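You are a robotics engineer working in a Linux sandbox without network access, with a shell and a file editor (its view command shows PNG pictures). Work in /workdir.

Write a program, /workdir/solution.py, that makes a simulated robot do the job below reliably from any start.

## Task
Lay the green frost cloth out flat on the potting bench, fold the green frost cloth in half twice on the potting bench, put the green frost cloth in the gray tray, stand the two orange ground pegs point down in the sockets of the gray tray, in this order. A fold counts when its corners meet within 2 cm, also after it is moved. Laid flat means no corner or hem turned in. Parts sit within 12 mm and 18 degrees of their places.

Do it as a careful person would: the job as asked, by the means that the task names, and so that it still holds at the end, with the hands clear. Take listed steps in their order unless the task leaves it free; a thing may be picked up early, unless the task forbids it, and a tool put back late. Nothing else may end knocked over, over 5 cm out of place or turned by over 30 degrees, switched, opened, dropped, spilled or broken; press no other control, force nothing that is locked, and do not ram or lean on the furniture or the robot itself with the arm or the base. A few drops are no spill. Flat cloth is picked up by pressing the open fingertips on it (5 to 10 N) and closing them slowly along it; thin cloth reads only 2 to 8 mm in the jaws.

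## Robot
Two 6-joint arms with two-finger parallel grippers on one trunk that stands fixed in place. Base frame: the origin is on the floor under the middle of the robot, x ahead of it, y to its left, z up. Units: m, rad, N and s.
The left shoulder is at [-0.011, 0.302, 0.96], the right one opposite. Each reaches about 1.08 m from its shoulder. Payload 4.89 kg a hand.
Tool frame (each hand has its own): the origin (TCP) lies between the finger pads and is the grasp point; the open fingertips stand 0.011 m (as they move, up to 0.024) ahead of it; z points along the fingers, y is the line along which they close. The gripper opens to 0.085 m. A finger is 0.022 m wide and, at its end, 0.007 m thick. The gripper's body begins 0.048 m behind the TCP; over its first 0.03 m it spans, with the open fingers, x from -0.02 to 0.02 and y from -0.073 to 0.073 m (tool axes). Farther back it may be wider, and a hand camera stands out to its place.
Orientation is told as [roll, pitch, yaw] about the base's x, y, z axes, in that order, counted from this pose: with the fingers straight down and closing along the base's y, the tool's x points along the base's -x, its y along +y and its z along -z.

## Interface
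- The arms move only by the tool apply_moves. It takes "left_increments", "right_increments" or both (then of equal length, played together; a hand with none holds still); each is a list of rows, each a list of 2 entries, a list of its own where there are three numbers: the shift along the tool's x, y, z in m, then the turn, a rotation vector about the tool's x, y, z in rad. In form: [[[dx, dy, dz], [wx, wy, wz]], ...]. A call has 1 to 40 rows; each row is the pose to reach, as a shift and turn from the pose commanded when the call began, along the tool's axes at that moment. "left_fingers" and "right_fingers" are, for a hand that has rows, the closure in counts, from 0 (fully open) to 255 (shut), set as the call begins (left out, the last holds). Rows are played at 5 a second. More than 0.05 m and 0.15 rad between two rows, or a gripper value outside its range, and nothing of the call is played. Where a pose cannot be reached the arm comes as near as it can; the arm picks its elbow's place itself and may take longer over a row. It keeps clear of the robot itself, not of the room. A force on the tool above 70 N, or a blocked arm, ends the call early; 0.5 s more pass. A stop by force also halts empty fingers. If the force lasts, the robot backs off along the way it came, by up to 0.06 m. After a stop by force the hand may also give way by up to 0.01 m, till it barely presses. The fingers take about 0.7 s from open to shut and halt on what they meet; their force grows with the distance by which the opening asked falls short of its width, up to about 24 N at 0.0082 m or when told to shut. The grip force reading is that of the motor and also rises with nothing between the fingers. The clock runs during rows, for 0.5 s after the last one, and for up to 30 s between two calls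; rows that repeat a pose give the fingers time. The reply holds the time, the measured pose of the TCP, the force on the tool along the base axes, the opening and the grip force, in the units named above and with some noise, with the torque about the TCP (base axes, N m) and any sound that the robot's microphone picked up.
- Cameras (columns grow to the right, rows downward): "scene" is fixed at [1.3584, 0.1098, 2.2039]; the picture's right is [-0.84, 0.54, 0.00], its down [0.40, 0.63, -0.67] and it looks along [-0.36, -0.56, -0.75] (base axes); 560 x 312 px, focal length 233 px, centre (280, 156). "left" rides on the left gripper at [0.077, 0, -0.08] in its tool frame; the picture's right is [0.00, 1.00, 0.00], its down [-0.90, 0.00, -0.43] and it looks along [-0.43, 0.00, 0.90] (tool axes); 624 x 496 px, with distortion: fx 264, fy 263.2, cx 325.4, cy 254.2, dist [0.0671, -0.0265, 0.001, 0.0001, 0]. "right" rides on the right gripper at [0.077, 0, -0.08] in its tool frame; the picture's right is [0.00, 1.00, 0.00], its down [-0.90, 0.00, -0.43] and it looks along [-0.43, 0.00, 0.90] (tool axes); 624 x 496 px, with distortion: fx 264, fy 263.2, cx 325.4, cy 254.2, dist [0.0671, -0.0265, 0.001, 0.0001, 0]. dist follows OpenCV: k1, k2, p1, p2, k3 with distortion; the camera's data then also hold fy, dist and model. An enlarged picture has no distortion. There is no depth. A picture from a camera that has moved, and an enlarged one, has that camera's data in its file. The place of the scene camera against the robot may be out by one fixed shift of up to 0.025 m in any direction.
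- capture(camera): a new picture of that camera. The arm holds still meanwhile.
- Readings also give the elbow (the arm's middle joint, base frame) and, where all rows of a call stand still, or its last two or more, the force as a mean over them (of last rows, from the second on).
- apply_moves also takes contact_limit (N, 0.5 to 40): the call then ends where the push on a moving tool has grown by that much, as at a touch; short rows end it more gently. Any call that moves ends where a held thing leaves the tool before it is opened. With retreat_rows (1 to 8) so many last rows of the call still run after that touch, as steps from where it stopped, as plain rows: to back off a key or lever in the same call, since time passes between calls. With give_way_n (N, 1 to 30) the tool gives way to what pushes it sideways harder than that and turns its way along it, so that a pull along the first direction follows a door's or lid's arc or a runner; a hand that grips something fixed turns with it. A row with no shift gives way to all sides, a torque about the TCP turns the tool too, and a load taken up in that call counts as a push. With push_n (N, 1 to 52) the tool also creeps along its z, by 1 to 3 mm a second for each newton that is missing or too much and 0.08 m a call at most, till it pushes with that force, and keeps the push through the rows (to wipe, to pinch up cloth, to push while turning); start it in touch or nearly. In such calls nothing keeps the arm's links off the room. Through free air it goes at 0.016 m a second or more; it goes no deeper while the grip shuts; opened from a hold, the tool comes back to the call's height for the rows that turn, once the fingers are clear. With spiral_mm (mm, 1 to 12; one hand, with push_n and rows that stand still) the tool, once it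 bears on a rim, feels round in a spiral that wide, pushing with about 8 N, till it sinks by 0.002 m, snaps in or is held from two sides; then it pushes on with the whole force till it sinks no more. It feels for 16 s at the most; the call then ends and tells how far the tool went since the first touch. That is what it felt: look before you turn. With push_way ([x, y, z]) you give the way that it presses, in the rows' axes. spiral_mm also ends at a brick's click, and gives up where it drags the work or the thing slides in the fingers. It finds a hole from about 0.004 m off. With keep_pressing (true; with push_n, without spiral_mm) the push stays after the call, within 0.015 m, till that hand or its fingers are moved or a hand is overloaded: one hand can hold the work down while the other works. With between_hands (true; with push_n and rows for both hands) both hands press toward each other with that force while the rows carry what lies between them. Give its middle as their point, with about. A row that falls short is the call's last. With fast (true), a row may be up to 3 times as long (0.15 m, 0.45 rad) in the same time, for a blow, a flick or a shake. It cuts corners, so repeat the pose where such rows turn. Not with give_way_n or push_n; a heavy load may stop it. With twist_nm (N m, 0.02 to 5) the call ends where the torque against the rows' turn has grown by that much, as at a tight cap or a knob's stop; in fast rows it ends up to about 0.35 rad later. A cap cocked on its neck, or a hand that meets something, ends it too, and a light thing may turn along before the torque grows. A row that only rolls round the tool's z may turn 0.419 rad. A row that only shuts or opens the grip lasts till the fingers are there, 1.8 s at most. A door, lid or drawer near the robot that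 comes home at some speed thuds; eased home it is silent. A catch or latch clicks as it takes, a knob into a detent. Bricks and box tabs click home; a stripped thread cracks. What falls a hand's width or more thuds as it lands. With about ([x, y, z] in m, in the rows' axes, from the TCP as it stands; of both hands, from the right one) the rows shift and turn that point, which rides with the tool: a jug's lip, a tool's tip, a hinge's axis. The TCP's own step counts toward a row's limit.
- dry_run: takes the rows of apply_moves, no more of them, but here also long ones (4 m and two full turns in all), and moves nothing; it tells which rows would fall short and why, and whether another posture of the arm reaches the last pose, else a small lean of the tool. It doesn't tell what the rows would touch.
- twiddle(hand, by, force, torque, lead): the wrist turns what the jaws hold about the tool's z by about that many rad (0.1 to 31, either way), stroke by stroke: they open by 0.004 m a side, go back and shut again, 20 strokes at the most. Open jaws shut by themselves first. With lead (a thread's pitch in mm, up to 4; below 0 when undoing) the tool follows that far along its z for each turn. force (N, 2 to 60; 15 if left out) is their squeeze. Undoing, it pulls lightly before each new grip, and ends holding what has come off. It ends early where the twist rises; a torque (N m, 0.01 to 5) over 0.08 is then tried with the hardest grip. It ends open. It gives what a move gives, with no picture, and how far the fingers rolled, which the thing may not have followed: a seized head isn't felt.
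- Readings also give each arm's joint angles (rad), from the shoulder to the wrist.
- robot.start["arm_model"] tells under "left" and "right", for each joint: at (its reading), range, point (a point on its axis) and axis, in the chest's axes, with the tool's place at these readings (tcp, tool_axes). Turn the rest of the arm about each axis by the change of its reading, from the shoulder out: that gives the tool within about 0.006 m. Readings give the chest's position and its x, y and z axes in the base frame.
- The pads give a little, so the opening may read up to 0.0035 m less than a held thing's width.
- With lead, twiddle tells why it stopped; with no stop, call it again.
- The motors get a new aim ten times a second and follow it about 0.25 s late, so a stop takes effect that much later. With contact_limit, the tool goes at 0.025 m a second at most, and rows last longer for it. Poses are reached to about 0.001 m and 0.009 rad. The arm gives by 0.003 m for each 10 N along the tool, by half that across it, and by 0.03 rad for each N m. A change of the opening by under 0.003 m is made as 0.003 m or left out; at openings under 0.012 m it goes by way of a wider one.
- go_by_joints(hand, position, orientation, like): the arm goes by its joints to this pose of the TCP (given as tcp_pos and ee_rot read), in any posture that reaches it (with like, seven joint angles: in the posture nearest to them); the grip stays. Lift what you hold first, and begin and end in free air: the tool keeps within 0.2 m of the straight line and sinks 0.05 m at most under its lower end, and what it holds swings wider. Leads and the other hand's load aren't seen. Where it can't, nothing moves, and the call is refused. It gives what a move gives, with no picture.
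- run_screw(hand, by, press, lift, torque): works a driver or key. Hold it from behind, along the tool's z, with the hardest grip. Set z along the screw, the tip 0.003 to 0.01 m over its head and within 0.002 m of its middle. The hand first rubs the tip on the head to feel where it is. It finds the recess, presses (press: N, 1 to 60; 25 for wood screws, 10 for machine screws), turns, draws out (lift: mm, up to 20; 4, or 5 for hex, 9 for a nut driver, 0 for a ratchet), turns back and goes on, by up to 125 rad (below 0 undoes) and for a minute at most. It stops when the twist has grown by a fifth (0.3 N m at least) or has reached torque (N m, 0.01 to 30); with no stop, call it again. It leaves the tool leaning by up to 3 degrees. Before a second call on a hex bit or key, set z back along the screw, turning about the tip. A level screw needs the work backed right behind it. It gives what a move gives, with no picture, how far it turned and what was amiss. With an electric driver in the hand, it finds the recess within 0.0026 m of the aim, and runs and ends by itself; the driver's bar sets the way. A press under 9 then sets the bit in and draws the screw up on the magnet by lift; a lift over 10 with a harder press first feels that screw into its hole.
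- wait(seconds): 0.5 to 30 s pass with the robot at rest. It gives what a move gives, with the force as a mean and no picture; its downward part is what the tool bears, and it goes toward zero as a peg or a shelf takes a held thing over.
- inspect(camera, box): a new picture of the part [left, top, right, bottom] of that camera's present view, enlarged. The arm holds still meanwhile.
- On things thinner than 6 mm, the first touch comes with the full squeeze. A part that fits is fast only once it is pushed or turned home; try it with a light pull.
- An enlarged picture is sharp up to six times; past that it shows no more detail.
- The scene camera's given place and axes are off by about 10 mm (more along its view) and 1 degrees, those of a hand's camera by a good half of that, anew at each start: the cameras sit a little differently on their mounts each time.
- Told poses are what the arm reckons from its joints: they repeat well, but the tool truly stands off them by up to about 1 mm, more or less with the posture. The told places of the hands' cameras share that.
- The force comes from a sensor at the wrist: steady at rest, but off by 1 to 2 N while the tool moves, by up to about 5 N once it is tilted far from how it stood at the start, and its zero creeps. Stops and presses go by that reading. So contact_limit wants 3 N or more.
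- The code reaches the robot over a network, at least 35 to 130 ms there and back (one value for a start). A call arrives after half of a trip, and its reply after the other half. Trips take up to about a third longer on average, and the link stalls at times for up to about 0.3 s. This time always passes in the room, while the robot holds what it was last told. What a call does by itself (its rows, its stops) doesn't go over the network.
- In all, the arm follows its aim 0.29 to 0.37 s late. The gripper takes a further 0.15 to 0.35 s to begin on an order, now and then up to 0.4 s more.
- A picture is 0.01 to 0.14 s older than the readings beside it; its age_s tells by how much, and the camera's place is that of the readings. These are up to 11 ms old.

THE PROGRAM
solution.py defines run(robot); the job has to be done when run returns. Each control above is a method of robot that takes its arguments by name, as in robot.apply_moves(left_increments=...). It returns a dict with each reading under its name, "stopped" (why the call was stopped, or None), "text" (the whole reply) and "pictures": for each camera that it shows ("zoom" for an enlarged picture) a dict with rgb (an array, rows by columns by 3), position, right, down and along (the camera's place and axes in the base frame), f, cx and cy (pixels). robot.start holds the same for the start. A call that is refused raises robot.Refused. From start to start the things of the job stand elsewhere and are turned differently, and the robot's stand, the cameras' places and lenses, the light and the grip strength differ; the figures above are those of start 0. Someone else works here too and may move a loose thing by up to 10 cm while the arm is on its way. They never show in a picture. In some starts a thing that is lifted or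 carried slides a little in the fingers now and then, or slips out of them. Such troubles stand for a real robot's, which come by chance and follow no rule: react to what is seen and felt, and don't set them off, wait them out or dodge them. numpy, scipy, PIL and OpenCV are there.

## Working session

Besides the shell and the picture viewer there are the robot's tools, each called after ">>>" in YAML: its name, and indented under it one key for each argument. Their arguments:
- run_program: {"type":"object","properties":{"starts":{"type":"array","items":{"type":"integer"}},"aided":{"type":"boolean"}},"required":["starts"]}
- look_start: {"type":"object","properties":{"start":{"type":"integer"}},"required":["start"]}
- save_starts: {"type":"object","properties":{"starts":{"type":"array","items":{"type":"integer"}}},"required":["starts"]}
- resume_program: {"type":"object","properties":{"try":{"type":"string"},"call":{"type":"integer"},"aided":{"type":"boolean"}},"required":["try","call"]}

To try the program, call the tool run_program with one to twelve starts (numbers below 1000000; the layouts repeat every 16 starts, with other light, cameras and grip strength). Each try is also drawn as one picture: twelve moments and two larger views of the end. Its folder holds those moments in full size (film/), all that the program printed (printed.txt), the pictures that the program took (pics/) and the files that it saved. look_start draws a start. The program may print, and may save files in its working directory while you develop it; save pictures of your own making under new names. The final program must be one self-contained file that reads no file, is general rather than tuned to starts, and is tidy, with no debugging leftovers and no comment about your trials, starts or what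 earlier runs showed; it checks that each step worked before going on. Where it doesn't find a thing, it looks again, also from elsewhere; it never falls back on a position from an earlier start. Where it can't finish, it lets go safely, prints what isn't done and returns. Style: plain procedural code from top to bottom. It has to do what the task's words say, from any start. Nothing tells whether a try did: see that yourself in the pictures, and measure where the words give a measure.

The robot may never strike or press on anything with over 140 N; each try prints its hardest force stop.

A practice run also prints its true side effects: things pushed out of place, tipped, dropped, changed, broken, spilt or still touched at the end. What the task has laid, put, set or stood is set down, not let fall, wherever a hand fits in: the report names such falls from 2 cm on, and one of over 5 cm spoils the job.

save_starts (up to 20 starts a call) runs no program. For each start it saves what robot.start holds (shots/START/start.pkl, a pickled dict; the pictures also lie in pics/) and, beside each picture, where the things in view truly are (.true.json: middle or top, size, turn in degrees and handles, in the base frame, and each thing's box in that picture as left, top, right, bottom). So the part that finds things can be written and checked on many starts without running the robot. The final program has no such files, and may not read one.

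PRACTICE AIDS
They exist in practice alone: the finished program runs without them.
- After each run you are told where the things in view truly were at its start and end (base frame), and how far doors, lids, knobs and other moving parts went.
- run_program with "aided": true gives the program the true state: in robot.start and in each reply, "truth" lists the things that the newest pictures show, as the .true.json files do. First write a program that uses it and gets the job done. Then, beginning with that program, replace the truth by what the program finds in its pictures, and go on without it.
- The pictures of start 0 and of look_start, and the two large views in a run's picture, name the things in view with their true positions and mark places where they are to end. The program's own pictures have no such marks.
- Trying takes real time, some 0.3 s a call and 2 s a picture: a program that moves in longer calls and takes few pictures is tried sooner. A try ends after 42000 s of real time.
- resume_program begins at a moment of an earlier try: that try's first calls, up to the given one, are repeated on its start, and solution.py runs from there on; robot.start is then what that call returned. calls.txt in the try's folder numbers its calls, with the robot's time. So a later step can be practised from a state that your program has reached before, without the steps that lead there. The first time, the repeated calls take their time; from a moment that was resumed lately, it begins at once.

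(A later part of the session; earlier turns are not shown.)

```bash
cd /workdir; mkdir -p dev; cat > dev/montage.py <<'E'
import sys, cv2, numpy as np
def montage(files, cols, out, scale=1.0, labels=None):
    ims=[]
    for i,f in enumerate(files):
        im=cv2.imread(f) if isinstance(f,str) else f
        if scale!=1: im=cv2.resize(im,None,fx=scale,fy=scale,interpolation=cv2.INTER_AREA)
        im=im.copy()
        cv2.putText(im,labels[i] if labels else (f[-28:] if isinstance(f,str) else str(i)),(4,14),cv2.FONT_HERSHEY_SIMPLEX,0.45,(0,255,255),1)
        ims.append(im)
    h=max(i.shape[0] for i in ims); w=max(i.shape[1] for i in ims)
    rows=(len(ims)+cols-1)//cols
    M=np.zeros((rows*h,cols*w,3),np.uint8)
    for k,im in enumerate(ims):
        r,c=divmod(k,cols); M[r*h:r*h+im.shape[0],c*w:c*w+im.shape[1]]=im
    cv2.imwrite(out,M)
if __name__=='__main__':
    montage(sys.argv[4:],int(sys.argv[2]),sys.argv[1],float(sys.argv[3]))
E
python3 dev/montage.py dev/scene.png 4 0.9 $(for i in $(seq 0 15); do echo shots/$i/pics/000_scene.png; done)
python3 dev/montage.py dev/left.png 4 0.75 $(for i in $(seq 0 15); do echo shots/$i/pics/000_left.png; done)
python3 dev/montage.py dev/right.png 4 0.75 $(for i in $(seq 0 15); do echo shots/$i/pics/000_right.png; done)
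python3 - <<'E'
import json,pickle
for i in range(16):
    s=pickle.load(open(f'/workdir/shots/{i}/start.pkl','rb'))
    print(i,s['left_tcp_pos'],s['right_tcp_pos'],s['left_ee_rot'],s['right_ee_rot'],s['chest position'], s['pictures']['scene']['position'])
    seen={}
    for c in ['scene','left','right']:
        t=json.load(open(f'/workdir/shots/{i}/pics/000_{c}.true.json'))
        print('   ',c,t if c=='scene' else '')
E
```

```text
0 [0.4737, 0.0148, 1.1029] [0.4837, -0.5673, 1.1393] [0.0, 0.0, 0.0] [0.0, -0.002, -0.002] [-0.0001, 0.0, 0.96] [1.3584 0.1098 2.2039]
    scene {'time_s': 0.0, 'things': [{'name': 'green frost cloth', 'centre': [0.709, -0.462, 0.825], 'corners': [[0.822, -0.528, 0.829], [0.64, -0.33, 0.81], [0.603, -0.456, 0.816], [0.76, -0.623, 0.819]], 'top_z': 0.891, 'own_corners': [[0.666, -0.348, 0.801], [0.603, -0.456, 0.816], [0.807, -0.57, 0.801], [0.782, -0.418, 0.804]], 'lies_open': 0.2, 'box': [293, 183, 335, 207]}, {'name': 'potting bench', 'top': [1.11, 0.11, 0.8], 'size': [2.04, 1.02], 'yaw': -90.0}, {'name': 'gray tray', 'top': [0.864, -0.05, 0.817], 'size': [0.24, 0.28], 'yaw': -90.0}, {'name': 'orange ground peg', 'centre': [0.637, 0.018, 0.82], 'size': [0.026, 0.014, 0.096], 'yaw': 180.0, 'tilt': 90, 'foot_top_z': [0.813, 0.827], 'box': [369, 242, 384, 258]}, {'name': 'orange ground peg', 'centre': [0.637, -0.118, 0.82], 'size': [0.026, 0.014, 0.096], 'yaw': 0.0, 'tilt': 90, 'foot_top_z': [0.813, 0.827], 'box': [352, 223, 365, 237]}]}
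    left 
    right 
1 [0.4746, -0.0146, 1.1119] [0.4081, -0.4974, 1.1388] [-0.002, -0.002, 0.0] [0.0, 0.002, 0.002] [-0.0001, 0.0, 0.96] [ 1.2955 -1.2251  2.1799]
    scene {'time_s': 0.0, 'things': [{'name': 'green frost cloth', 'centre': [0.34, -0.665, 0.82], 'corners': [[0.405, -0.8, 0.801], [0.411, -0.538, 0.805], [0.279, -0.554, 0.814], [0.222, -0.771, 0.818]], 'top_z': 0.873, 'own_corners': [[0.395, -0.575, 0.801], [0.279, -0.554, 0.814], [0.28, -0.793, 0.806], [0.451, -0.769, 0.801]], 'lies_open': 0.28, 'box': [322, 192, 378, 228]}, {'name': 'potting bench', 'top': [1.04, -0.459, 0.8], 'size': [2.04, 1.02], 'yaw': -135.0}, {'name': 'gray tray', 'top': [0.752, -0.399, 0.817], 'size': [0.24, 0.28], 'yaw': -135.0}, {'name': 'orange ground peg', 'centre': [0.64, -0.19, 0.82], 'size': [0.026, 0.014, 0.096], 'yaw': 135.0, 'tilt': 90, 'foot_top_z': [0.813, 0.827], 'box': [452, 236, 475, 249]}, {'name': 'orange ground peg', 'centre': [0.544, -0.286, 0.82], 'size': [0.026, 0.014, 0.096], 'yaw': -45.0, 'tilt': 90, 'foot_top_z': [0.813, 0.827], 'box': [424, 221, 445, 234]}]}
    left 
    right 
2 [0.5093, 0.2337, 1.1278] [0.5319, -0.1777, 1.0846] [-0.002, 0.0, 0.0] [0.0, 0.0, -0.002] [-0.0001, -0.0001, 0.9601] [1.4372 0.5774 1.8865]
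    scene {'time_s': 0.0, 'things': [{'name': 'green frost cloth', 'centre': [0.59, -0.19, 0.827], 'corners': [[0.718, -0.173, 0.801], [0.541, -0.055, 0.801], [0.491, -0.189, 0.806], [0.633, -0.346, 0.817]], 'top_z': 0.884, 'own_corners': [[0.567, -0.079, 0.801], [0.491, -0.189, 0.806], [0.673, -0.289, 0.801], [0.718, -0.173, 0.801]], 'lies_open': 0.21, 'box': [312, 184, 360, 212]}, {'name': 'potting bench', 'top': [1.01, 0.41, 0.8], 'size': [2.04, 1.02], 'yaw': -90.0}, {'name': 'gray tray', 'top': [0.764, 0.25, 0.817], 'size': [0.24, 0.28], 'yaw': -90.0}, {'name': 'orange ground peg', 'centre': [0.537, 0.318, 0.82], 'size': [0.026, 0.014, 0.096], 'yaw': 180.0, 'tilt': 90, 'foot_top_z': [0.813, 0.827], 'box': [415, 251, 438, 271]}, {'name': 'orange ground peg', 'centre': [0.537, 0.182, 0.82], 'size': [0.026, 0.014, 0.096], 'yaw': 0.0, 'tilt': 90, 'foot_top_z': [0.813, 0.827], 'box': [388, 230, 408, 247]}, {'name': 'frost kit board', 'centre': [0.712, 0.25, 0.806], 'size': [0.27, 0.41, 0.013], 'yaw': -90.0, 'tilt': 0, 'foot_top_z': [0.8, 0.813], 'box': [329, 228, 443, 312]}, {'name': 'gray tray', 'centre': [0.751, 0.25, 0.838], 'size': [0.25, 0.316, 0.05], 'yaw': -90.0, 'tilt': 0, 'foot_top_z': [0.813, 0.863], 'box': [333, 234, 428, 312]}]}
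    left 
    right 
3 [0.5452, 0.1283, 1.1572] [0.6014, -0.3187, 1.1024] [0.0, -0.002, 0.0] [0.0, 0.0, 0.0] [-0.0, -0.0001, 0.96] [1.7198 0.2946 1.9919]
    scene {'time_s': 0.0, 'things': [{'name': 'green frost cloth', 'centre': [0.739, -0.207, 0.825], 'corners': [[0.802, -0.304, 0.829], [0.696, -0.06, 0.813], [0.624, -0.178, 0.813], [0.74, -0.375, 0.816]], 'top_z': 0.871, 'own_corners': [[0.725, -0.098, 0.801], [0.624, -0.178, 0.813], [0.799, -0.301, 0.801], [0.792, -0.153, 0.851]], 'lies_open': 0.21, 'box': [318, 196, 375, 224]}, {'name': 'potting bench', 'top': [1.06, 0.36, 0.8], 'size': [2.04, 1.02], 'yaw': -90.0}, {'name': 'gray tray', 'top': [0.814, 0.2, 0.817], 'size': [0.24, 0.28], 'yaw': -90.0}, {'name': 'orange ground peg', 'centre': [0.587, 0.268, 0.82], 'size': [0.026, 0.014, 0.096], 'yaw': 180.0, 'tilt': 90, 'foot_top_z': [0.813, 0.827], 'box': [440, 241, 463, 256]}, {'name': 'orange ground peg', 'centre': [0.587, 0.132, 0.82], 'size': [0.026, 0.014, 0.096], 'yaw': 0.0, 'tilt': 90, 'foot_top_z': [0.813, 0.827], 'box': [411, 224, 432, 238]}, {'name': 'frost kit board', 'centre': [0.762, 0.2, 0.806], 'size': [0.27, 0.41, 0.013], 'yaw': -90.0, 'tilt': 0, 'foot_top_z': [0.8, 0.813], 'box': [367, 221, 468, 312]}, {'name': 'gray tray', 'centre': [0.801, 0.2, 0.838], 'size': [0.25, 0.316, 0.05], 'yaw': -90.0, 'tilt': 0, 'foot_top_z': [0.813, 0.863], 'box': [371, 230, 460, 312]}, {'name': 'small spray bottle', 'centre': [0.87, -0.585, 0.912], 'size': [0.099, 0.052, 0.225], 'yaw': 110.0, 'tilt': 0, 'foot_top_z': [0.8, 1.025], 'box': [268, 158, 286, 195]}]}
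    left 
    right 
4 [0.5461, 0.1246, 1.1296] [0.6225, -0.4088, 1.1406] [0.0, 0.002, 0.0] [0.0, 0.0, 0.0] [0.0001, 0.0, 0.9601] [0.8483 0.4737 2.1732]
    scene {'time_s': 0.0, 'things': [{'name': 'green frost cloth', 'centre': [0.629, -0.268, 0.825], 'corners': [[0.756, -0.337, 0.807], [0.576, -0.123, 0.801], [0.531, -0.208, 0.805], [0.643, -0.439, 0.804]], 'top_z': 0.883, 'own_corners': [[0.604, -0.145, 0.801], [0.53, -0.251, 0.806], [0.702, -0.376, 0.801], [0.691, -0.293, 0.84]], 'lies_open': 0.23, 'box': [270, 173, 302, 207]}, {'name': 'potting bench', 'top': [0.96, 0.36, 0.8], 'size': [2.04, 1.02], 'yaw': -90.0}, {'name': 'gray tray', 'top': [0.714, 0.2, 0.817], 'size': [0.24, 0.28], 'yaw': -90.0}, {'name': 'orange ground peg', 'centre': [0.487, 0.268, 0.82], 'size': [0.026, 0.014, 0.096], 'yaw': 180.0, 'tilt': 90, 'foot_top_z': [0.813, 0.827], 'box': [323, 255, 331, 273]}, {'name': 'orange ground peg', 'centre': [0.487, 0.132, 0.82], 'size': [0.026, 0.014, 0.096], 'yaw': 0.0, 'tilt': 90, 'foot_top_z': [0.813, 0.827], 'box': [316, 232, 322, 248]}, {'name': 'small spray bottle trigger', 'centre': [0.78, -0.614, 0.98], 'handles': [[0.783, -0.62, 0.975]], 'moves': 'turns', 'axis': [0.94, 0.34, 0.0], 'pivot': [0.779, -0.61, 1.003], 'now': -0.0, 'shut_open': [0.0, 20.0]}, {'name': 'small spray bottle', 'centre': [0.77, -0.585, 0.912], 'size': [0.099, 0.052, 0.225], 'yaw': 110.0, 'tilt': 0, 'foot_top_z': [0.8, 1.025], 'box': [260, 139, 269, 165]}, {'name': 'frost kit board', 'centre': [0.662, 0.2, 0.806], 'size': [0.27, 0.41, 0.013], 'yaw': -90.0, 'tilt': 0, 'foot_top_z': [0.8, 0.813], 'box': [260, 230, 334, 288]}, {'name': 'gray tray', 'centre': [0.701, 0.2, 0.838], 'size': [0.25, 0.316, 0.05], 'yaw': -90.0, 'tilt': 0, 'foot_top_z': [0.813, 0.863], 'box': [261, 232, 318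, 285]}]}
    left 
    right 
5 [0.5379, 0.1575, 1.099] [0.6205, -0.2938, 1.1412] [0.0, 0.0, 0.0] [0.0, 0.0, 0.0] [-0.0, -0.0, 0.9599] [1.4432 0.2503 2.2873]
    scene {'time_s': 0.0, 'things': [{'name': 'green frost cloth', 'centre': [0.781, -0.205, 0.826], 'corners': [[0.863, -0.242, 0.83], [0.752, -0.051, 0.814], [0.669, -0.17, 0.813], [0.746, -0.358, 0.816]], 'top_z': 0.874, 'own_corners': [[0.776, -0.092, 0.801], [0.669, -0.17, 0.813], [0.824, -0.338, 0.801], [0.79, -0.154, 0.869]], 'lies_open': 0.18, 'box': [306, 188, 341, 222]}, {'name': 'potting bench', 'top': [1.16, 0.36, 0.8], 'size': [2.04, 1.02], 'yaw': -90.0}, {'name': 'gray tray', 'top': [0.914, 0.2, 0.817], 'size': [0.24, 0.28], 'yaw': -90.0}, {'name': 'orange ground peg', 'centre': [0.687, 0.268, 0.82], 'size': [0.026, 0.014, 0.096], 'yaw': 180.0, 'tilt': 90, 'foot_top_z': [0.813, 0.827], 'box': [378, 253, 393, 269]}, {'name': 'orange ground peg', 'centre': [0.687, 0.132, 0.82], 'size': [0.026, 0.014, 0.096], 'yaw': 0.0, 'tilt': 90, 'foot_top_z': [0.813, 0.827], 'box': [361, 233, 374, 248]}, {'name': 'frost kit board', 'centre': [0.862, 0.2, 0.806], 'size': [0.27, 0.41, 0.013], 'yaw': -90.0, 'tilt': 0, 'foot_top_z': [0.8, 0.813], 'box': [313, 230, 396, 312]}]}
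    left 
    right 
6 [0.6086, 0.3119, 1.0682] [0.5708, -0.2545, 1.1679] [0.0, 0.0, 0.0] [0.0, 0.0, 0.0] [0.0, 0.0, 0.9603] [1.4076 0.8525 2.1697]
    scene {'time_s': 0.0, 'things': [{'name': 'green frost cloth', 'centre': [0.686, -0.13, 0.829], 'corners': [[0.772, -0.239, 0.808], [0.634, -0.009, 0.808], [0.579, -0.116, 0.82], [0.719, -0.287, 0.801]], 'top_z': 0.885, 'own_corners': [[0.658, -0.032, 0.801], [0.579, -0.116, 0.82], [0.772, -0.239, 0.808], [0.672, -0.075, 0.857]], 'lies_open': 0.18, 'box': [296, 197, 339, 223]}, {'name': 'potting bench', 'top': [1.01, 0.41, 0.8], 'size': [2.04, 1.02], 'yaw': -90.0}, {'name': 'gray tray', 'top': [0.764, 0.25, 0.817], 'size': [0.24, 0.28], 'yaw': -90.0}, {'name': 'orange ground peg', 'centre': [0.537, 0.318, 0.82], 'size': [0.026, 0.014, 0.096], 'yaw': 180.0, 'tilt': 90, 'foot_top_z': [0.813, 0.827], 'box': [385, 253, 401, 271]}, {'name': 'orange ground peg', 'centre': [0.537, 0.182, 0.82], 'size': [0.026, 0.014, 0.096], 'yaw': 0.0, 'tilt': 90, 'foot_top_z': [0.813, 0.827], 'box': [366, 233, 380, 249]}, {'name': 'frost kit board', 'centre': [0.712, 0.25, 0.806], 'size': [0.27, 0.41, 0.013], 'yaw': -90.0, 'tilt': 0, 'foot_top_z': [0.8, 0.813], 'box': [305, 231, 406, 310]}, {'name': 'gray tray', 'centre': [0.751, 0.25, 0.838], 'size': [0.25, 0.316, 0.05], 'yaw': -90.0, 'tilt': 0, 'foot_top_z': [0.813, 0.863], 'box': [308, 235, 388, 305]}, {'name': 'potting scoop', 'centre': [0.764, 0.534, 0.821], 'size': [0.219, 0.075, 0.041], 'yaw': -99.0, 'tilt': 0, 'foot_top_z': [0.8, 0.841], 'handles': [[0.755, 0.469, 0.825]], 'box': [372, 298, 382, 312]}, {'name': 'ball of twine', 'centre': [0.885, 0.48, 0.835], 'size': [0.073, 0.073, 0.07], 'yaw': -90.0, 'tilt': 0, 'foot_top_z': [0.8, 0.87]}, {'name': 'small spray bottle trigger', 'centre':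 [0.83, -0.564, 0.98], 'handles': [[0.833, -0.57, 0.975]], 'moves': 'turns', 'axis': [0.94, 0.34, 0.0], 'pivot': [0.829, -0.56, 1.003], 'now': -0.0, 'shut_open': [0.0, 20.0]}]}
    left 
    right 
7 [0.5468, 0.1236, 1.0824] [0.6638, -0.2909, 1.0637] [0.0, 0.0, 0.0] [0.0, 0.0, 0.0] [0.0001, 0.0001, 0.9601] [1.6045 0.2451 2.0607]
    scene {'time_s': 0.0, 'things': [{'name': 'green frost cloth', 'centre': [0.577, -0.203, 0.823], 'corners': [[0.695, -0.164, 0.801], [0.528, -0.067, 0.801], [0.471, -0.19, 0.806], [0.617, -0.37, 0.801]], 'top_z': 0.88, 'own_corners': [[0.554, -0.091, 0.801], [0.471, -0.19, 0.806], [0.66, -0.313, 0.801], [0.695, -0.164, 0.801]], 'lies_open': 0.23, 'box': [315, 201, 371, 234]}, {'name': 'gray tray', 'top': [0.714, 0.2, 0.817], 'size': [0.24, 0.28], 'yaw': -90.0}, {'name': 'orange ground peg', 'centre': [0.487, 0.268, 0.82], 'size': [0.026, 0.014, 0.096], 'yaw': 180.0, 'tilt': 90, 'foot_top_z': [0.813, 0.827], 'box': [427, 251, 449, 266]}, {'name': 'orange ground peg', 'centre': [0.487, 0.132, 0.82], 'size': [0.026, 0.014, 0.096], 'yaw': 0.0, 'tilt': 90, 'foot_top_z': [0.813, 0.827], 'box': [400, 233, 420, 248]}, {'name': 'frost kit board', 'centre': [0.662, 0.2, 0.806], 'size': [0.27, 0.41, 0.013], 'yaw': -90.0, 'tilt': 0, 'foot_top_z': [0.8, 0.813], 'box': [358, 231, 453, 312]}, {'name': 'gray tray', 'centre': [0.701, 0.2, 0.838], 'size': [0.25, 0.316, 0.05], 'yaw': -90.0, 'tilt': 0, 'foot_top_z': [0.813, 0.863], 'box': [362, 240, 446, 312]}, {'name': 'small spray bottle', 'centre': [0.77, -0.585, 0.912], 'size': [0.099, 0.052, 0.225], 'yaw': 110.0, 'tilt': 0, 'foot_top_z': [0.8, 1.025], 'box': [261, 168, 278, 204]}]}
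    left 
    right 
8 [0.5021, 0.2497, 1.1677] [0.5465, -0.125, 1.0711] [0.0, -0.002, 0.0] [0.0, 0.0, 0.0] [0.0, -0.0001, 0.9601] [ 1.7321 -1.4648  1.9907]
    scene {'time_s': 0.0, 'things': [{'name': 'green frost cloth', 'centre': [0.63, -0.073, 0.824], 'corners': [[0.753, -0.036, 0.801], [0.588, 0.062, 0.811], [0.529, -0.065, 0.811], [0.672, -0.235, 0.801]], 'top_z': 0.882, 'own_corners': [[0.604, 0.037, 0.801], [0.529, -0.065, 0.811], [0.716, -0.177, 0.801], [0.753, -0.036, 0.801]], 'lies_open': 0.22, 'box': [395, 122, 437, 154]}, {'name': 'potting bench', 'top': [0.96, 0.46, 0.8], 'size': [2.04, 1.02], 'yaw': -90.0}, {'name': 'gray tray', 'top': [0.714, 0.3, 0.817], 'size': [0.24, 0.28], 'yaw': -90.0}, {'name': 'orange ground peg', 'centre': [0.487, 0.368, 0.82], 'size': [0.026, 0.014, 0.096], 'yaw': 180.0, 'tilt': 90, 'foot_top_z': [0.813, 0.827], 'box': [449, 99, 463, 106]}, {'name': 'orange ground peg', 'centre': [0.487, 0.232, 0.82], 'size': [0.026, 0.014, 0.096], 'yaw': 0.0, 'tilt': 90, 'foot_top_z': [0.813, 0.827], 'box': [430, 105, 445, 113]}, {'name': 'frost kit board', 'centre': [0.662, 0.3, 0.806], 'size': [0.27, 0.41, 0.013], 'yaw': -90.0, 'tilt': 0, 'foot_top_z': [0.8, 0.813], 'box': [425, 100, 521, 150]}, {'name': 'gray tray', 'centre': [0.701, 0.3, 0.838], 'size': [0.25, 0.316, 0.05], 'yaw': -90.0, 'tilt': 0, 'foot_top_z': [0.813, 0.863], 'box': [442, 101, 521, 147]}]}
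    left 
    right 
9 [0.4732, -0.0272, 1.1583] [0.395, -0.5455, 1.1074] [0.0, 0.0, 0.0] [0.0, 0.0, 0.0] [0.0, -0.0001, 0.96] [ 1.391  -0.9663  2.1705]
    scene {'time_s': 0.0, 'things': [{'name': 'green frost cloth', 'centre': [0.403, -0.529, 0.823], 'corners': [[0.435, -0.655, 0.803], [0.452, -0.389, 0.813], [0.331, -0.432, 0.813], [0.307, -0.661, 0.802]], 'top_z': 0.87, 'own_corners': [[0.45, -0.435, 0.801], [0.331, -0.432, 0.813], [0.396, -0.646, 0.805], [0.426, -0.566, 0.842]], 'lies_open': 0.21, 'box': [325, 195, 377, 221]}, {'name': 'gray tray', 'top': [0.823, -0.328, 0.817], 'size': [0.24, 0.28], 'yaw': -135.0}, {'name': 'orange ground peg', 'centre': [0.711, -0.119, 0.82], 'size': [0.026, 0.014, 0.096], 'yaw': 135.0, 'tilt': 90, 'foot_top_z': [0.813, 0.827], 'box': [436, 249, 457, 265]}, {'name': 'orange ground peg', 'centre': [0.615, -0.216, 0.82], 'size': [0.026, 0.014, 0.096], 'yaw': -45.0, 'tilt': 90, 'foot_top_z': [0.813, 0.827], 'box': [409, 232, 429, 246]}, {'name': 'small spray bottle', 'centre': [0.308, -0.923, 0.912], 'size': [0.099, 0.052, 0.225], 'yaw': 65.0, 'tilt': 0, 'foot_top_z': [0.8, 1.025], 'box': [273, 170, 291, 203]}]}
    left 
    right 
10 [0.5338, 0.3452, 1.1243] [0.5307, -0.1801, 1.1057] [0.0, 0.0, 0.0] [0.002, -0.002, 0.0] [-0.0001, 0.0001, 0.9599] [ 1.8377 -0.9343  2.1986]
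    scene {'time_s': 0.0, 'things': [{'name': 'green frost cloth', 'centre': [0.573, -0.053, 0.821], 'corners': [[0.657, -0.173, 0.828], [0.526, 0.1, 0.816], [0.452, -0.025, 0.818], [0.541, -0.217, 0.802]], 'top_z': 0.877, 'own_corners': [[0.549, 0.065, 0.801], [0.452, -0.025, 0.818], [0.618, -0.193, 0.809], [0.622, -0.045, 0.819]], 'lies_open': 0.26, 'box': [377, 172, 426, 200]}, {'name': 'potting bench', 'top': [0.96, 0.51, 0.8], 'size': [2.04, 1.02], 'yaw': -90.0}, {'name': 'gray tray', 'top': [0.714, 0.35, 0.817], 'size': [0.24, 0.28], 'yaw': -90.0}, {'name': 'orange ground peg', 'centre': [0.487, 0.418, 0.82], 'size': [0.026, 0.014, 0.096], 'yaw': 180.0, 'tilt': 90, 'foot_top_z': [0.813, 0.827], 'box': [462, 169, 478, 173]}, {'name': 'orange ground peg', 'centre': [0.487, 0.282, 0.82], 'size': [0.026, 0.014, 0.096], 'yaw': 0.0, 'tilt': 90, 'foot_top_z': [0.813, 0.827], 'box': [442, 171, 457, 176]}, {'name': 'frost kit board', 'centre': [0.662, 0.35, 0.806], 'size': [0.27, 0.41, 0.013], 'yaw': -90.0, 'tilt': 0, 'foot_top_z': [0.8, 0.813], 'box': [437, 169, 517, 223]}, {'name': 'gray tray', 'centre': [0.701, 0.35, 0.838], 'size': [0.25, 0.316, 0.05], 'yaw': -90.0, 'tilt': 0, 'foot_top_z': [0.813, 0.863], 'box': [448, 173, 518, 220]}, {'name': 'small spray bottle trigger', 'centre': [0.78, -0.464, 0.98], 'handles': [[0.783, -0.47, 0.975]], 'moves': 'turns', 'axis': [0.94, 0.34, 0.0], 'pivot': [0.779, -0.46, 1.003], 'now': -0.0, 'shut_open': [0.0, 20.0]}, {'name': 'small spray bottle', 'centre': [0.77, -0.435, 0.912], 'size': [0.099, 0.052, 0.225], 'yaw': 110.0, 'tilt': 0, 'foot_top_z': [0.8, 1.025], 'box': [346, 187, 365, 220]}]}
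    left 
    right 
11 [0.5689, 0.3365, 1.1581] [0.5293, -0.1847, 1.0906] [0.0, 0.0, 0.0] [0.0, 0.0, 0.0] [0.0002, 0.0, 0.96] [ 1.6299 -0.0459  2.1378]
    scene {'time_s': 0.0, 'things': [{'name': 'green frost cloth', 'centre': [0.374, -0.087, 0.828], 'corners': [[0.467, -0.079, 0.813], [0.291, 0.02, 0.801], [0.263, -0.108, 0.814], [0.416, -0.231, 0.819]], 'top_z': 0.896, 'own_corners': [[0.309, 0.017, 0.801], [0.263, -0.108, 0.814], [0.476, -0.192, 0.801], [0.367, -0.023, 0.859]], 'lies_open': 0.17, 'box': [357, 201, 409, 233]}, {'name': 'potting bench', 'top': [0.76, 0.46, 0.8], 'size': [2.04, 1.02], 'yaw': -90.0}, {'name': 'gray tray', 'top': [0.514, 0.3, 0.817], 'size': [0.24, 0.28], 'yaw': -90.0}, {'name': 'orange ground peg', 'centre': [0.287, 0.368, 0.82], 'size': [0.026, 0.014, 0.096], 'yaw': 180.0, 'tilt': 90, 'foot_top_z': [0.813, 0.827], 'box': [471, 232, 494, 243]}, {'name': 'orange ground peg', 'centre': [0.287, 0.232, 0.82], 'size': [0.026, 0.014, 0.096], 'yaw': 0.0, 'tilt': 90, 'foot_top_z': [0.813, 0.827], 'box': [442, 220, 463, 231]}, {'name': 'pouch top', 'centre': [0.819, 0.343, 0.927], 'corners': [[0.887, 0.391, 0.963], [0.826, 0.42, 0.892], [0.754, 0.3, 0.892], [0.808, 0.26, 0.963]], 'top_z': 0.976}, {'name': 'gray tray', 'centre': [0.501, 0.3, 0.838], 'size': [0.25, 0.316, 0.05], 'yaw': -90.0, 'tilt': 0, 'foot_top_z': [0.813, 0.863], 'box': [433, 229, 499, 308]}, {'name': 'small spray bottle', 'centre': [0.57, -0.485, 0.912], 'size': [0.099, 0.052, 0.225], 'yaw': 110.0, 'tilt': 0, 'foot_top_z': [0.8, 1.025], 'box': [294, 185, 313, 220]}, {'name': 'mycorrhizae pouch', 'centre': [0.759, 0.378, 0.854], 'size': [0.152, 0.052, 0.1], 'yaw': -121.0, 'tilt': 43, 'foot_top_z': [0.8, 0.909]}, {'name': 'frost kit board', 'centre': [0.462, 0.3, 0.806], 'size':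 [0.27, 0.41, 0.013], 'yaw': -90.0, 'tilt': 0, 'foot_top_z': [0.8, 0.813], 'box': [430, 219, 497, 311]}, {'name': 'ball of twine', 'centre': [0.612, 0.514, 0.835], 'size': [0.073, 0.073, 0.07], 'yaw': -90.0, 'tilt': 0, 'foot_top_z': [0.8, 0.87], 'box': [509, 294, 535, 312]}, {'name': 'potting scoop', 'centre': [0.5, 0.57, 0.821], 'size': [0.219, 0.075, 0.041], 'yaw': -80.0, 'tilt': 0, 'foot_top_z': [0.8, 0.841], 'handles': [[0.512, 0.505, 0.825]], 'box': [505, 281, 560, 305]}]}
    left 
    right 
12 [0.4942, 0.2643, 1.1487] [0.5335, -0.1724, 1.0741] [0.0, 0.0, 0.0] [0.0, 0.0, 0.0] [-0.0, -0.0001, 0.96] [ 1.5583 -1.4212  2.193 ]
    scene {'time_s': 0.0, 'things': [{'name': 'green frost cloth', 'centre': [0.622, -0.069, 0.825], 'corners': [[0.7, -0.005, 0.801], [0.558, 0.055, 0.818], [0.511, -0.071, 0.818], [0.69, -0.206, 0.803]], 'top_z': 0.885, 'own_corners': [[0.585, 0.034, 0.801], [0.511, -0.071, 0.818], [0.69, -0.206, 0.803], [0.616, -0.005, 0.852]], 'lies_open': 0.19, 'box': [401, 83, 439, 116]}, {'name': 'potting bench', 'top': [0.96, 0.46, 0.8], 'size': [2.04, 1.02], 'yaw': -90.0}, {'name': 'gray tray', 'top': [0.714, 0.3, 0.817], 'size': [0.24, 0.28], 'yaw': -90.0}, {'name': 'orange ground peg', 'centre': [0.487, 0.368, 0.82], 'size': [0.026, 0.014, 0.096], 'yaw': 180.0, 'tilt': 90, 'foot_top_z': [0.813, 0.827], 'box': [457, 60, 470, 67]}, {'name': 'orange ground peg', 'centre': [0.487, 0.232, 0.82], 'size': [0.026, 0.014, 0.096], 'yaw': 0.0, 'tilt': 90, 'foot_top_z': [0.813, 0.827], 'box': [439, 67, 453, 75]}, {'name': 'frost kit board', 'centre': [0.662, 0.3, 0.806], 'size': [0.27, 0.41, 0.013], 'yaw': -90.0, 'tilt': 0, 'foot_top_z': [0.8, 0.813], 'box': [434, 59, 519, 114]}, {'name': 'gray tray', 'centre': [0.701, 0.3, 0.838], 'size': [0.25, 0.316, 0.05], 'yaw':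 -90.0, 'tilt': 0, 'foot_top_z': [0.813, 0.863], 'box': [449, 63, 520, 111]}, {'name': 'small spray bottle', 'centre': [0.77, -0.485, 0.912], 'size': [0.099, 0.052, 0.225], 'yaw': 110.0, 'tilt': 0, 'foot_top_z': [0.8, 1.025], 'box': [373, 110, 395, 148]}]}
    left 
    right 
13 [0.5376, 0.1586, 1.1358] [0.4992, -0.2545, 1.1724] [0.0, 0.0, 0.0] [0.0, 0.0, 0.0] [-0.0001, 0.0001, 0.9599] [1.4304 0.2727 2.1806]
    scene {'time_s': 0.0, 'things': [{'name': 'green frost cloth', 'centre': [0.647, -0.227, 0.827], 'corners': [[0.735, -0.185, 0.804], [0.597, -0.102, 0.81], [0.629, -0.375, 0.809], [0.717, -0.352, 0.801]], 'top_z': 0.884, 'own_corners': [[0.635, -0.117, 0.801], [0.545, -0.22, 0.812], [0.717, -0.352, 0.801], [0.654, -0.163, 0.879]], 'lies_open': 0.17, 'box': [315, 184, 356, 213]}, {'name': 'potting bench', 'top': [1.06, 0.31, 0.8], 'size': [2.04, 1.02], 'yaw': -90.0}, {'name': 'gray tray', 'top': [0.814, 0.15, 0.817], 'size': [0.24, 0.28], 'yaw': -90.0}, {'name': 'orange ground peg', 'centre': [0.587, 0.218, 0.82], 'size': [0.026, 0.014, 0.096], 'yaw': 180.0, 'tilt': 90, 'foot_top_z': [0.813, 0.827], 'box': [393, 242, 411, 258]}, {'name': 'orange ground peg', 'centre': [0.587, 0.082, 0.82], 'size': [0.026, 0.014, 0.096], 'yaw': 0.0, 'tilt': 90, 'foot_top_z': [0.813, 0.827], 'box': [373, 223, 388, 237]}, {'name': 'frost kit board', 'centre': [0.762, 0.15, 0.806], 'size': [0.27, 0.41, 0.013], 'yaw': -90.0, 'tilt': 0, 'foot_top_z': [0.8, 0.813], 'box': [325, 220, 414, 308]}, {'name': 'gray tray', 'centre': [0.801, 0.15, 0.838], 'size': [0.25, 0.316, 0.05], 'yaw': -90.0, 'tilt': 0, 'foot_top_z': [0.813, 0.863], 'box': [328, 228, 403, 303]}]}
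    left 
    right 
14 [0.5262, 0.1952, 1.1039] [0.4918, -0.2688, 1.1478] [0.0, -0.001, 0.0] [0.0, 0.0, 0.0] [0.0, -0.0001, 0.96] [0.5293 0.6795 1.8745]
    scene {'time_s': 0.0, 'things': [{'name': 'green frost cloth', 'centre': [0.789, -0.185, 0.828], 'corners': [[0.876, -0.209, 0.819], [0.768, -0.054, 0.801], [0.687, -0.142, 0.816], [0.794, -0.337, 0.814]], 'top_z': 0.894, 'own_corners': [[0.78, -0.066, 0.801], [0.687, -0.142, 0.816], [0.849, -0.288, 0.807], [0.803, -0.12, 0.839]], 'lies_open': 0.16, 'box': [258, 169, 286, 204]}, {'name': 'potting bench', 'top': [1.11, 0.41, 0.8], 'size': [2.04, 1.02], 'yaw': -90.0}, {'name': 'gray tray', 'top': [0.864, 0.25, 0.817], 'size': [0.24, 0.28], 'yaw': -90.0}, {'name': 'orange ground peg', 'centre': [0.637, 0.318, 0.82], 'size': [0.026, 0.014, 0.096], 'yaw': 180.0, 'tilt': 90, 'foot_top_z': [0.813, 0.827], 'box': [268, 259, 277, 281]}, {'name': 'orange ground peg', 'centre': [0.637, 0.182, 0.82], 'size': [0.026, 0.014, 0.096], 'yaw': 0.0, 'tilt': 90, 'foot_top_z': [0.813, 0.827], 'box': [278, 234, 285, 253]}, {'name': 'frost kit board', 'centre': [0.812, 0.25, 0.806], 'size': [0.27, 0.41, 0.013], 'yaw': -90.0, 'tilt': 0, 'foot_top_z': [0.8, 0.813], 'box': [197, 229, 289, 288]}, {'name': 'gray tray', 'centre': [0.851, 0.25, 0.838], 'size': [0.25, 0.316, 0.05], 'yaw': -90.0, 'tilt': 0, 'foot_top_z': [0.813, 0.863], 'box': [198, 215, 270, 277]}]}
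    left 
    right 
15 [0.5333, 0.1738, 1.1063] [0.6273, -0.2595, 1.1296] [0.0, 0.0, -0.002] [0.0, 0.002, 0.0] [0.0001, 0.0001, 0.9599] [1.706  0.0816 2.1008]
    scene {'time_s': 0.0, 'things': [{'name': 'green frost cloth', 'centre': [0.499, -0.212, 0.826], 'corners': [[0.605, -0.175, 0.801], [0.464, -0.084, 0.801], [0.395, -0.194, 0.815], [0.527, -0.369, 0.801]], 'top_z': 0.88, 'own_corners': [[0.478, -0.095, 0.801], [0.395, -0.194, 0.815], [0.569, -0.316, 0.801], [0.605, -0.175, 0.801]], 'lies_open': 0.21, 'box': [346, 187, 400, 221]}, {'name': 'gray tray', 'top': [0.664, 0.25, 0.817], 'size': [0.24, 0.28], 'yaw': -90.0}, {'name': 'orange ground peg', 'centre': [0.437, 0.318, 0.82], 'size': [0.026, 0.014, 0.096], 'yaw': 180.0, 'tilt': 90, 'foot_top_z': [0.813, 0.827], 'box': [475, 237, 499, 251]}, {'name': 'orange ground peg', 'centre': [0.437, 0.182, 0.82], 'size': [0.026, 0.014, 0.096], 'yaw': 0.0, 'tilt': 90, 'foot_top_z': [0.813, 0.827], 'box': [445, 223, 467, 235]}, {'name': 'gray tray', 'centre': [0.651, 0.25, 0.838], 'size': [0.25, 0.316, 0.05], 'yaw': -90.0, 'tilt': 0, 'foot_top_z': [0.813, 0.863], 'box': [425, 231, 501, 312]}, {'name': 'frost kit board', 'centre': [0.612, 0.25, 0.806], 'size': [0.27, 0.41, 0.013], 'yaw': -90.0, 'tilt': 0, 'foot_top_z': [0.8, 0.813], 'box': [423, 221, 503, 312]}, {'name': 'small spray bottle trigger', 'centre': [0.73, -0.564, 0.98], 'handles': [[0.733, -0.57, 0.975]], 'moves': 'turns', 'axis': [0.94, 0.34, 0.0], 'pivot': [0.729, -0.56, 1.003], 'now': -0.0, 'shut_open': [0.0, 20.0]}, {'name': 'small spray bottle', 'centre': [0.72, -0.535, 0.912], 'size': [0.099, 0.052, 0.225], 'yaw': 110.0, 'tilt': 0, 'foot_top_z': [0.8, 1.025], 'box': [293, 173, 312, 209]}]}
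    left 
    right 
```

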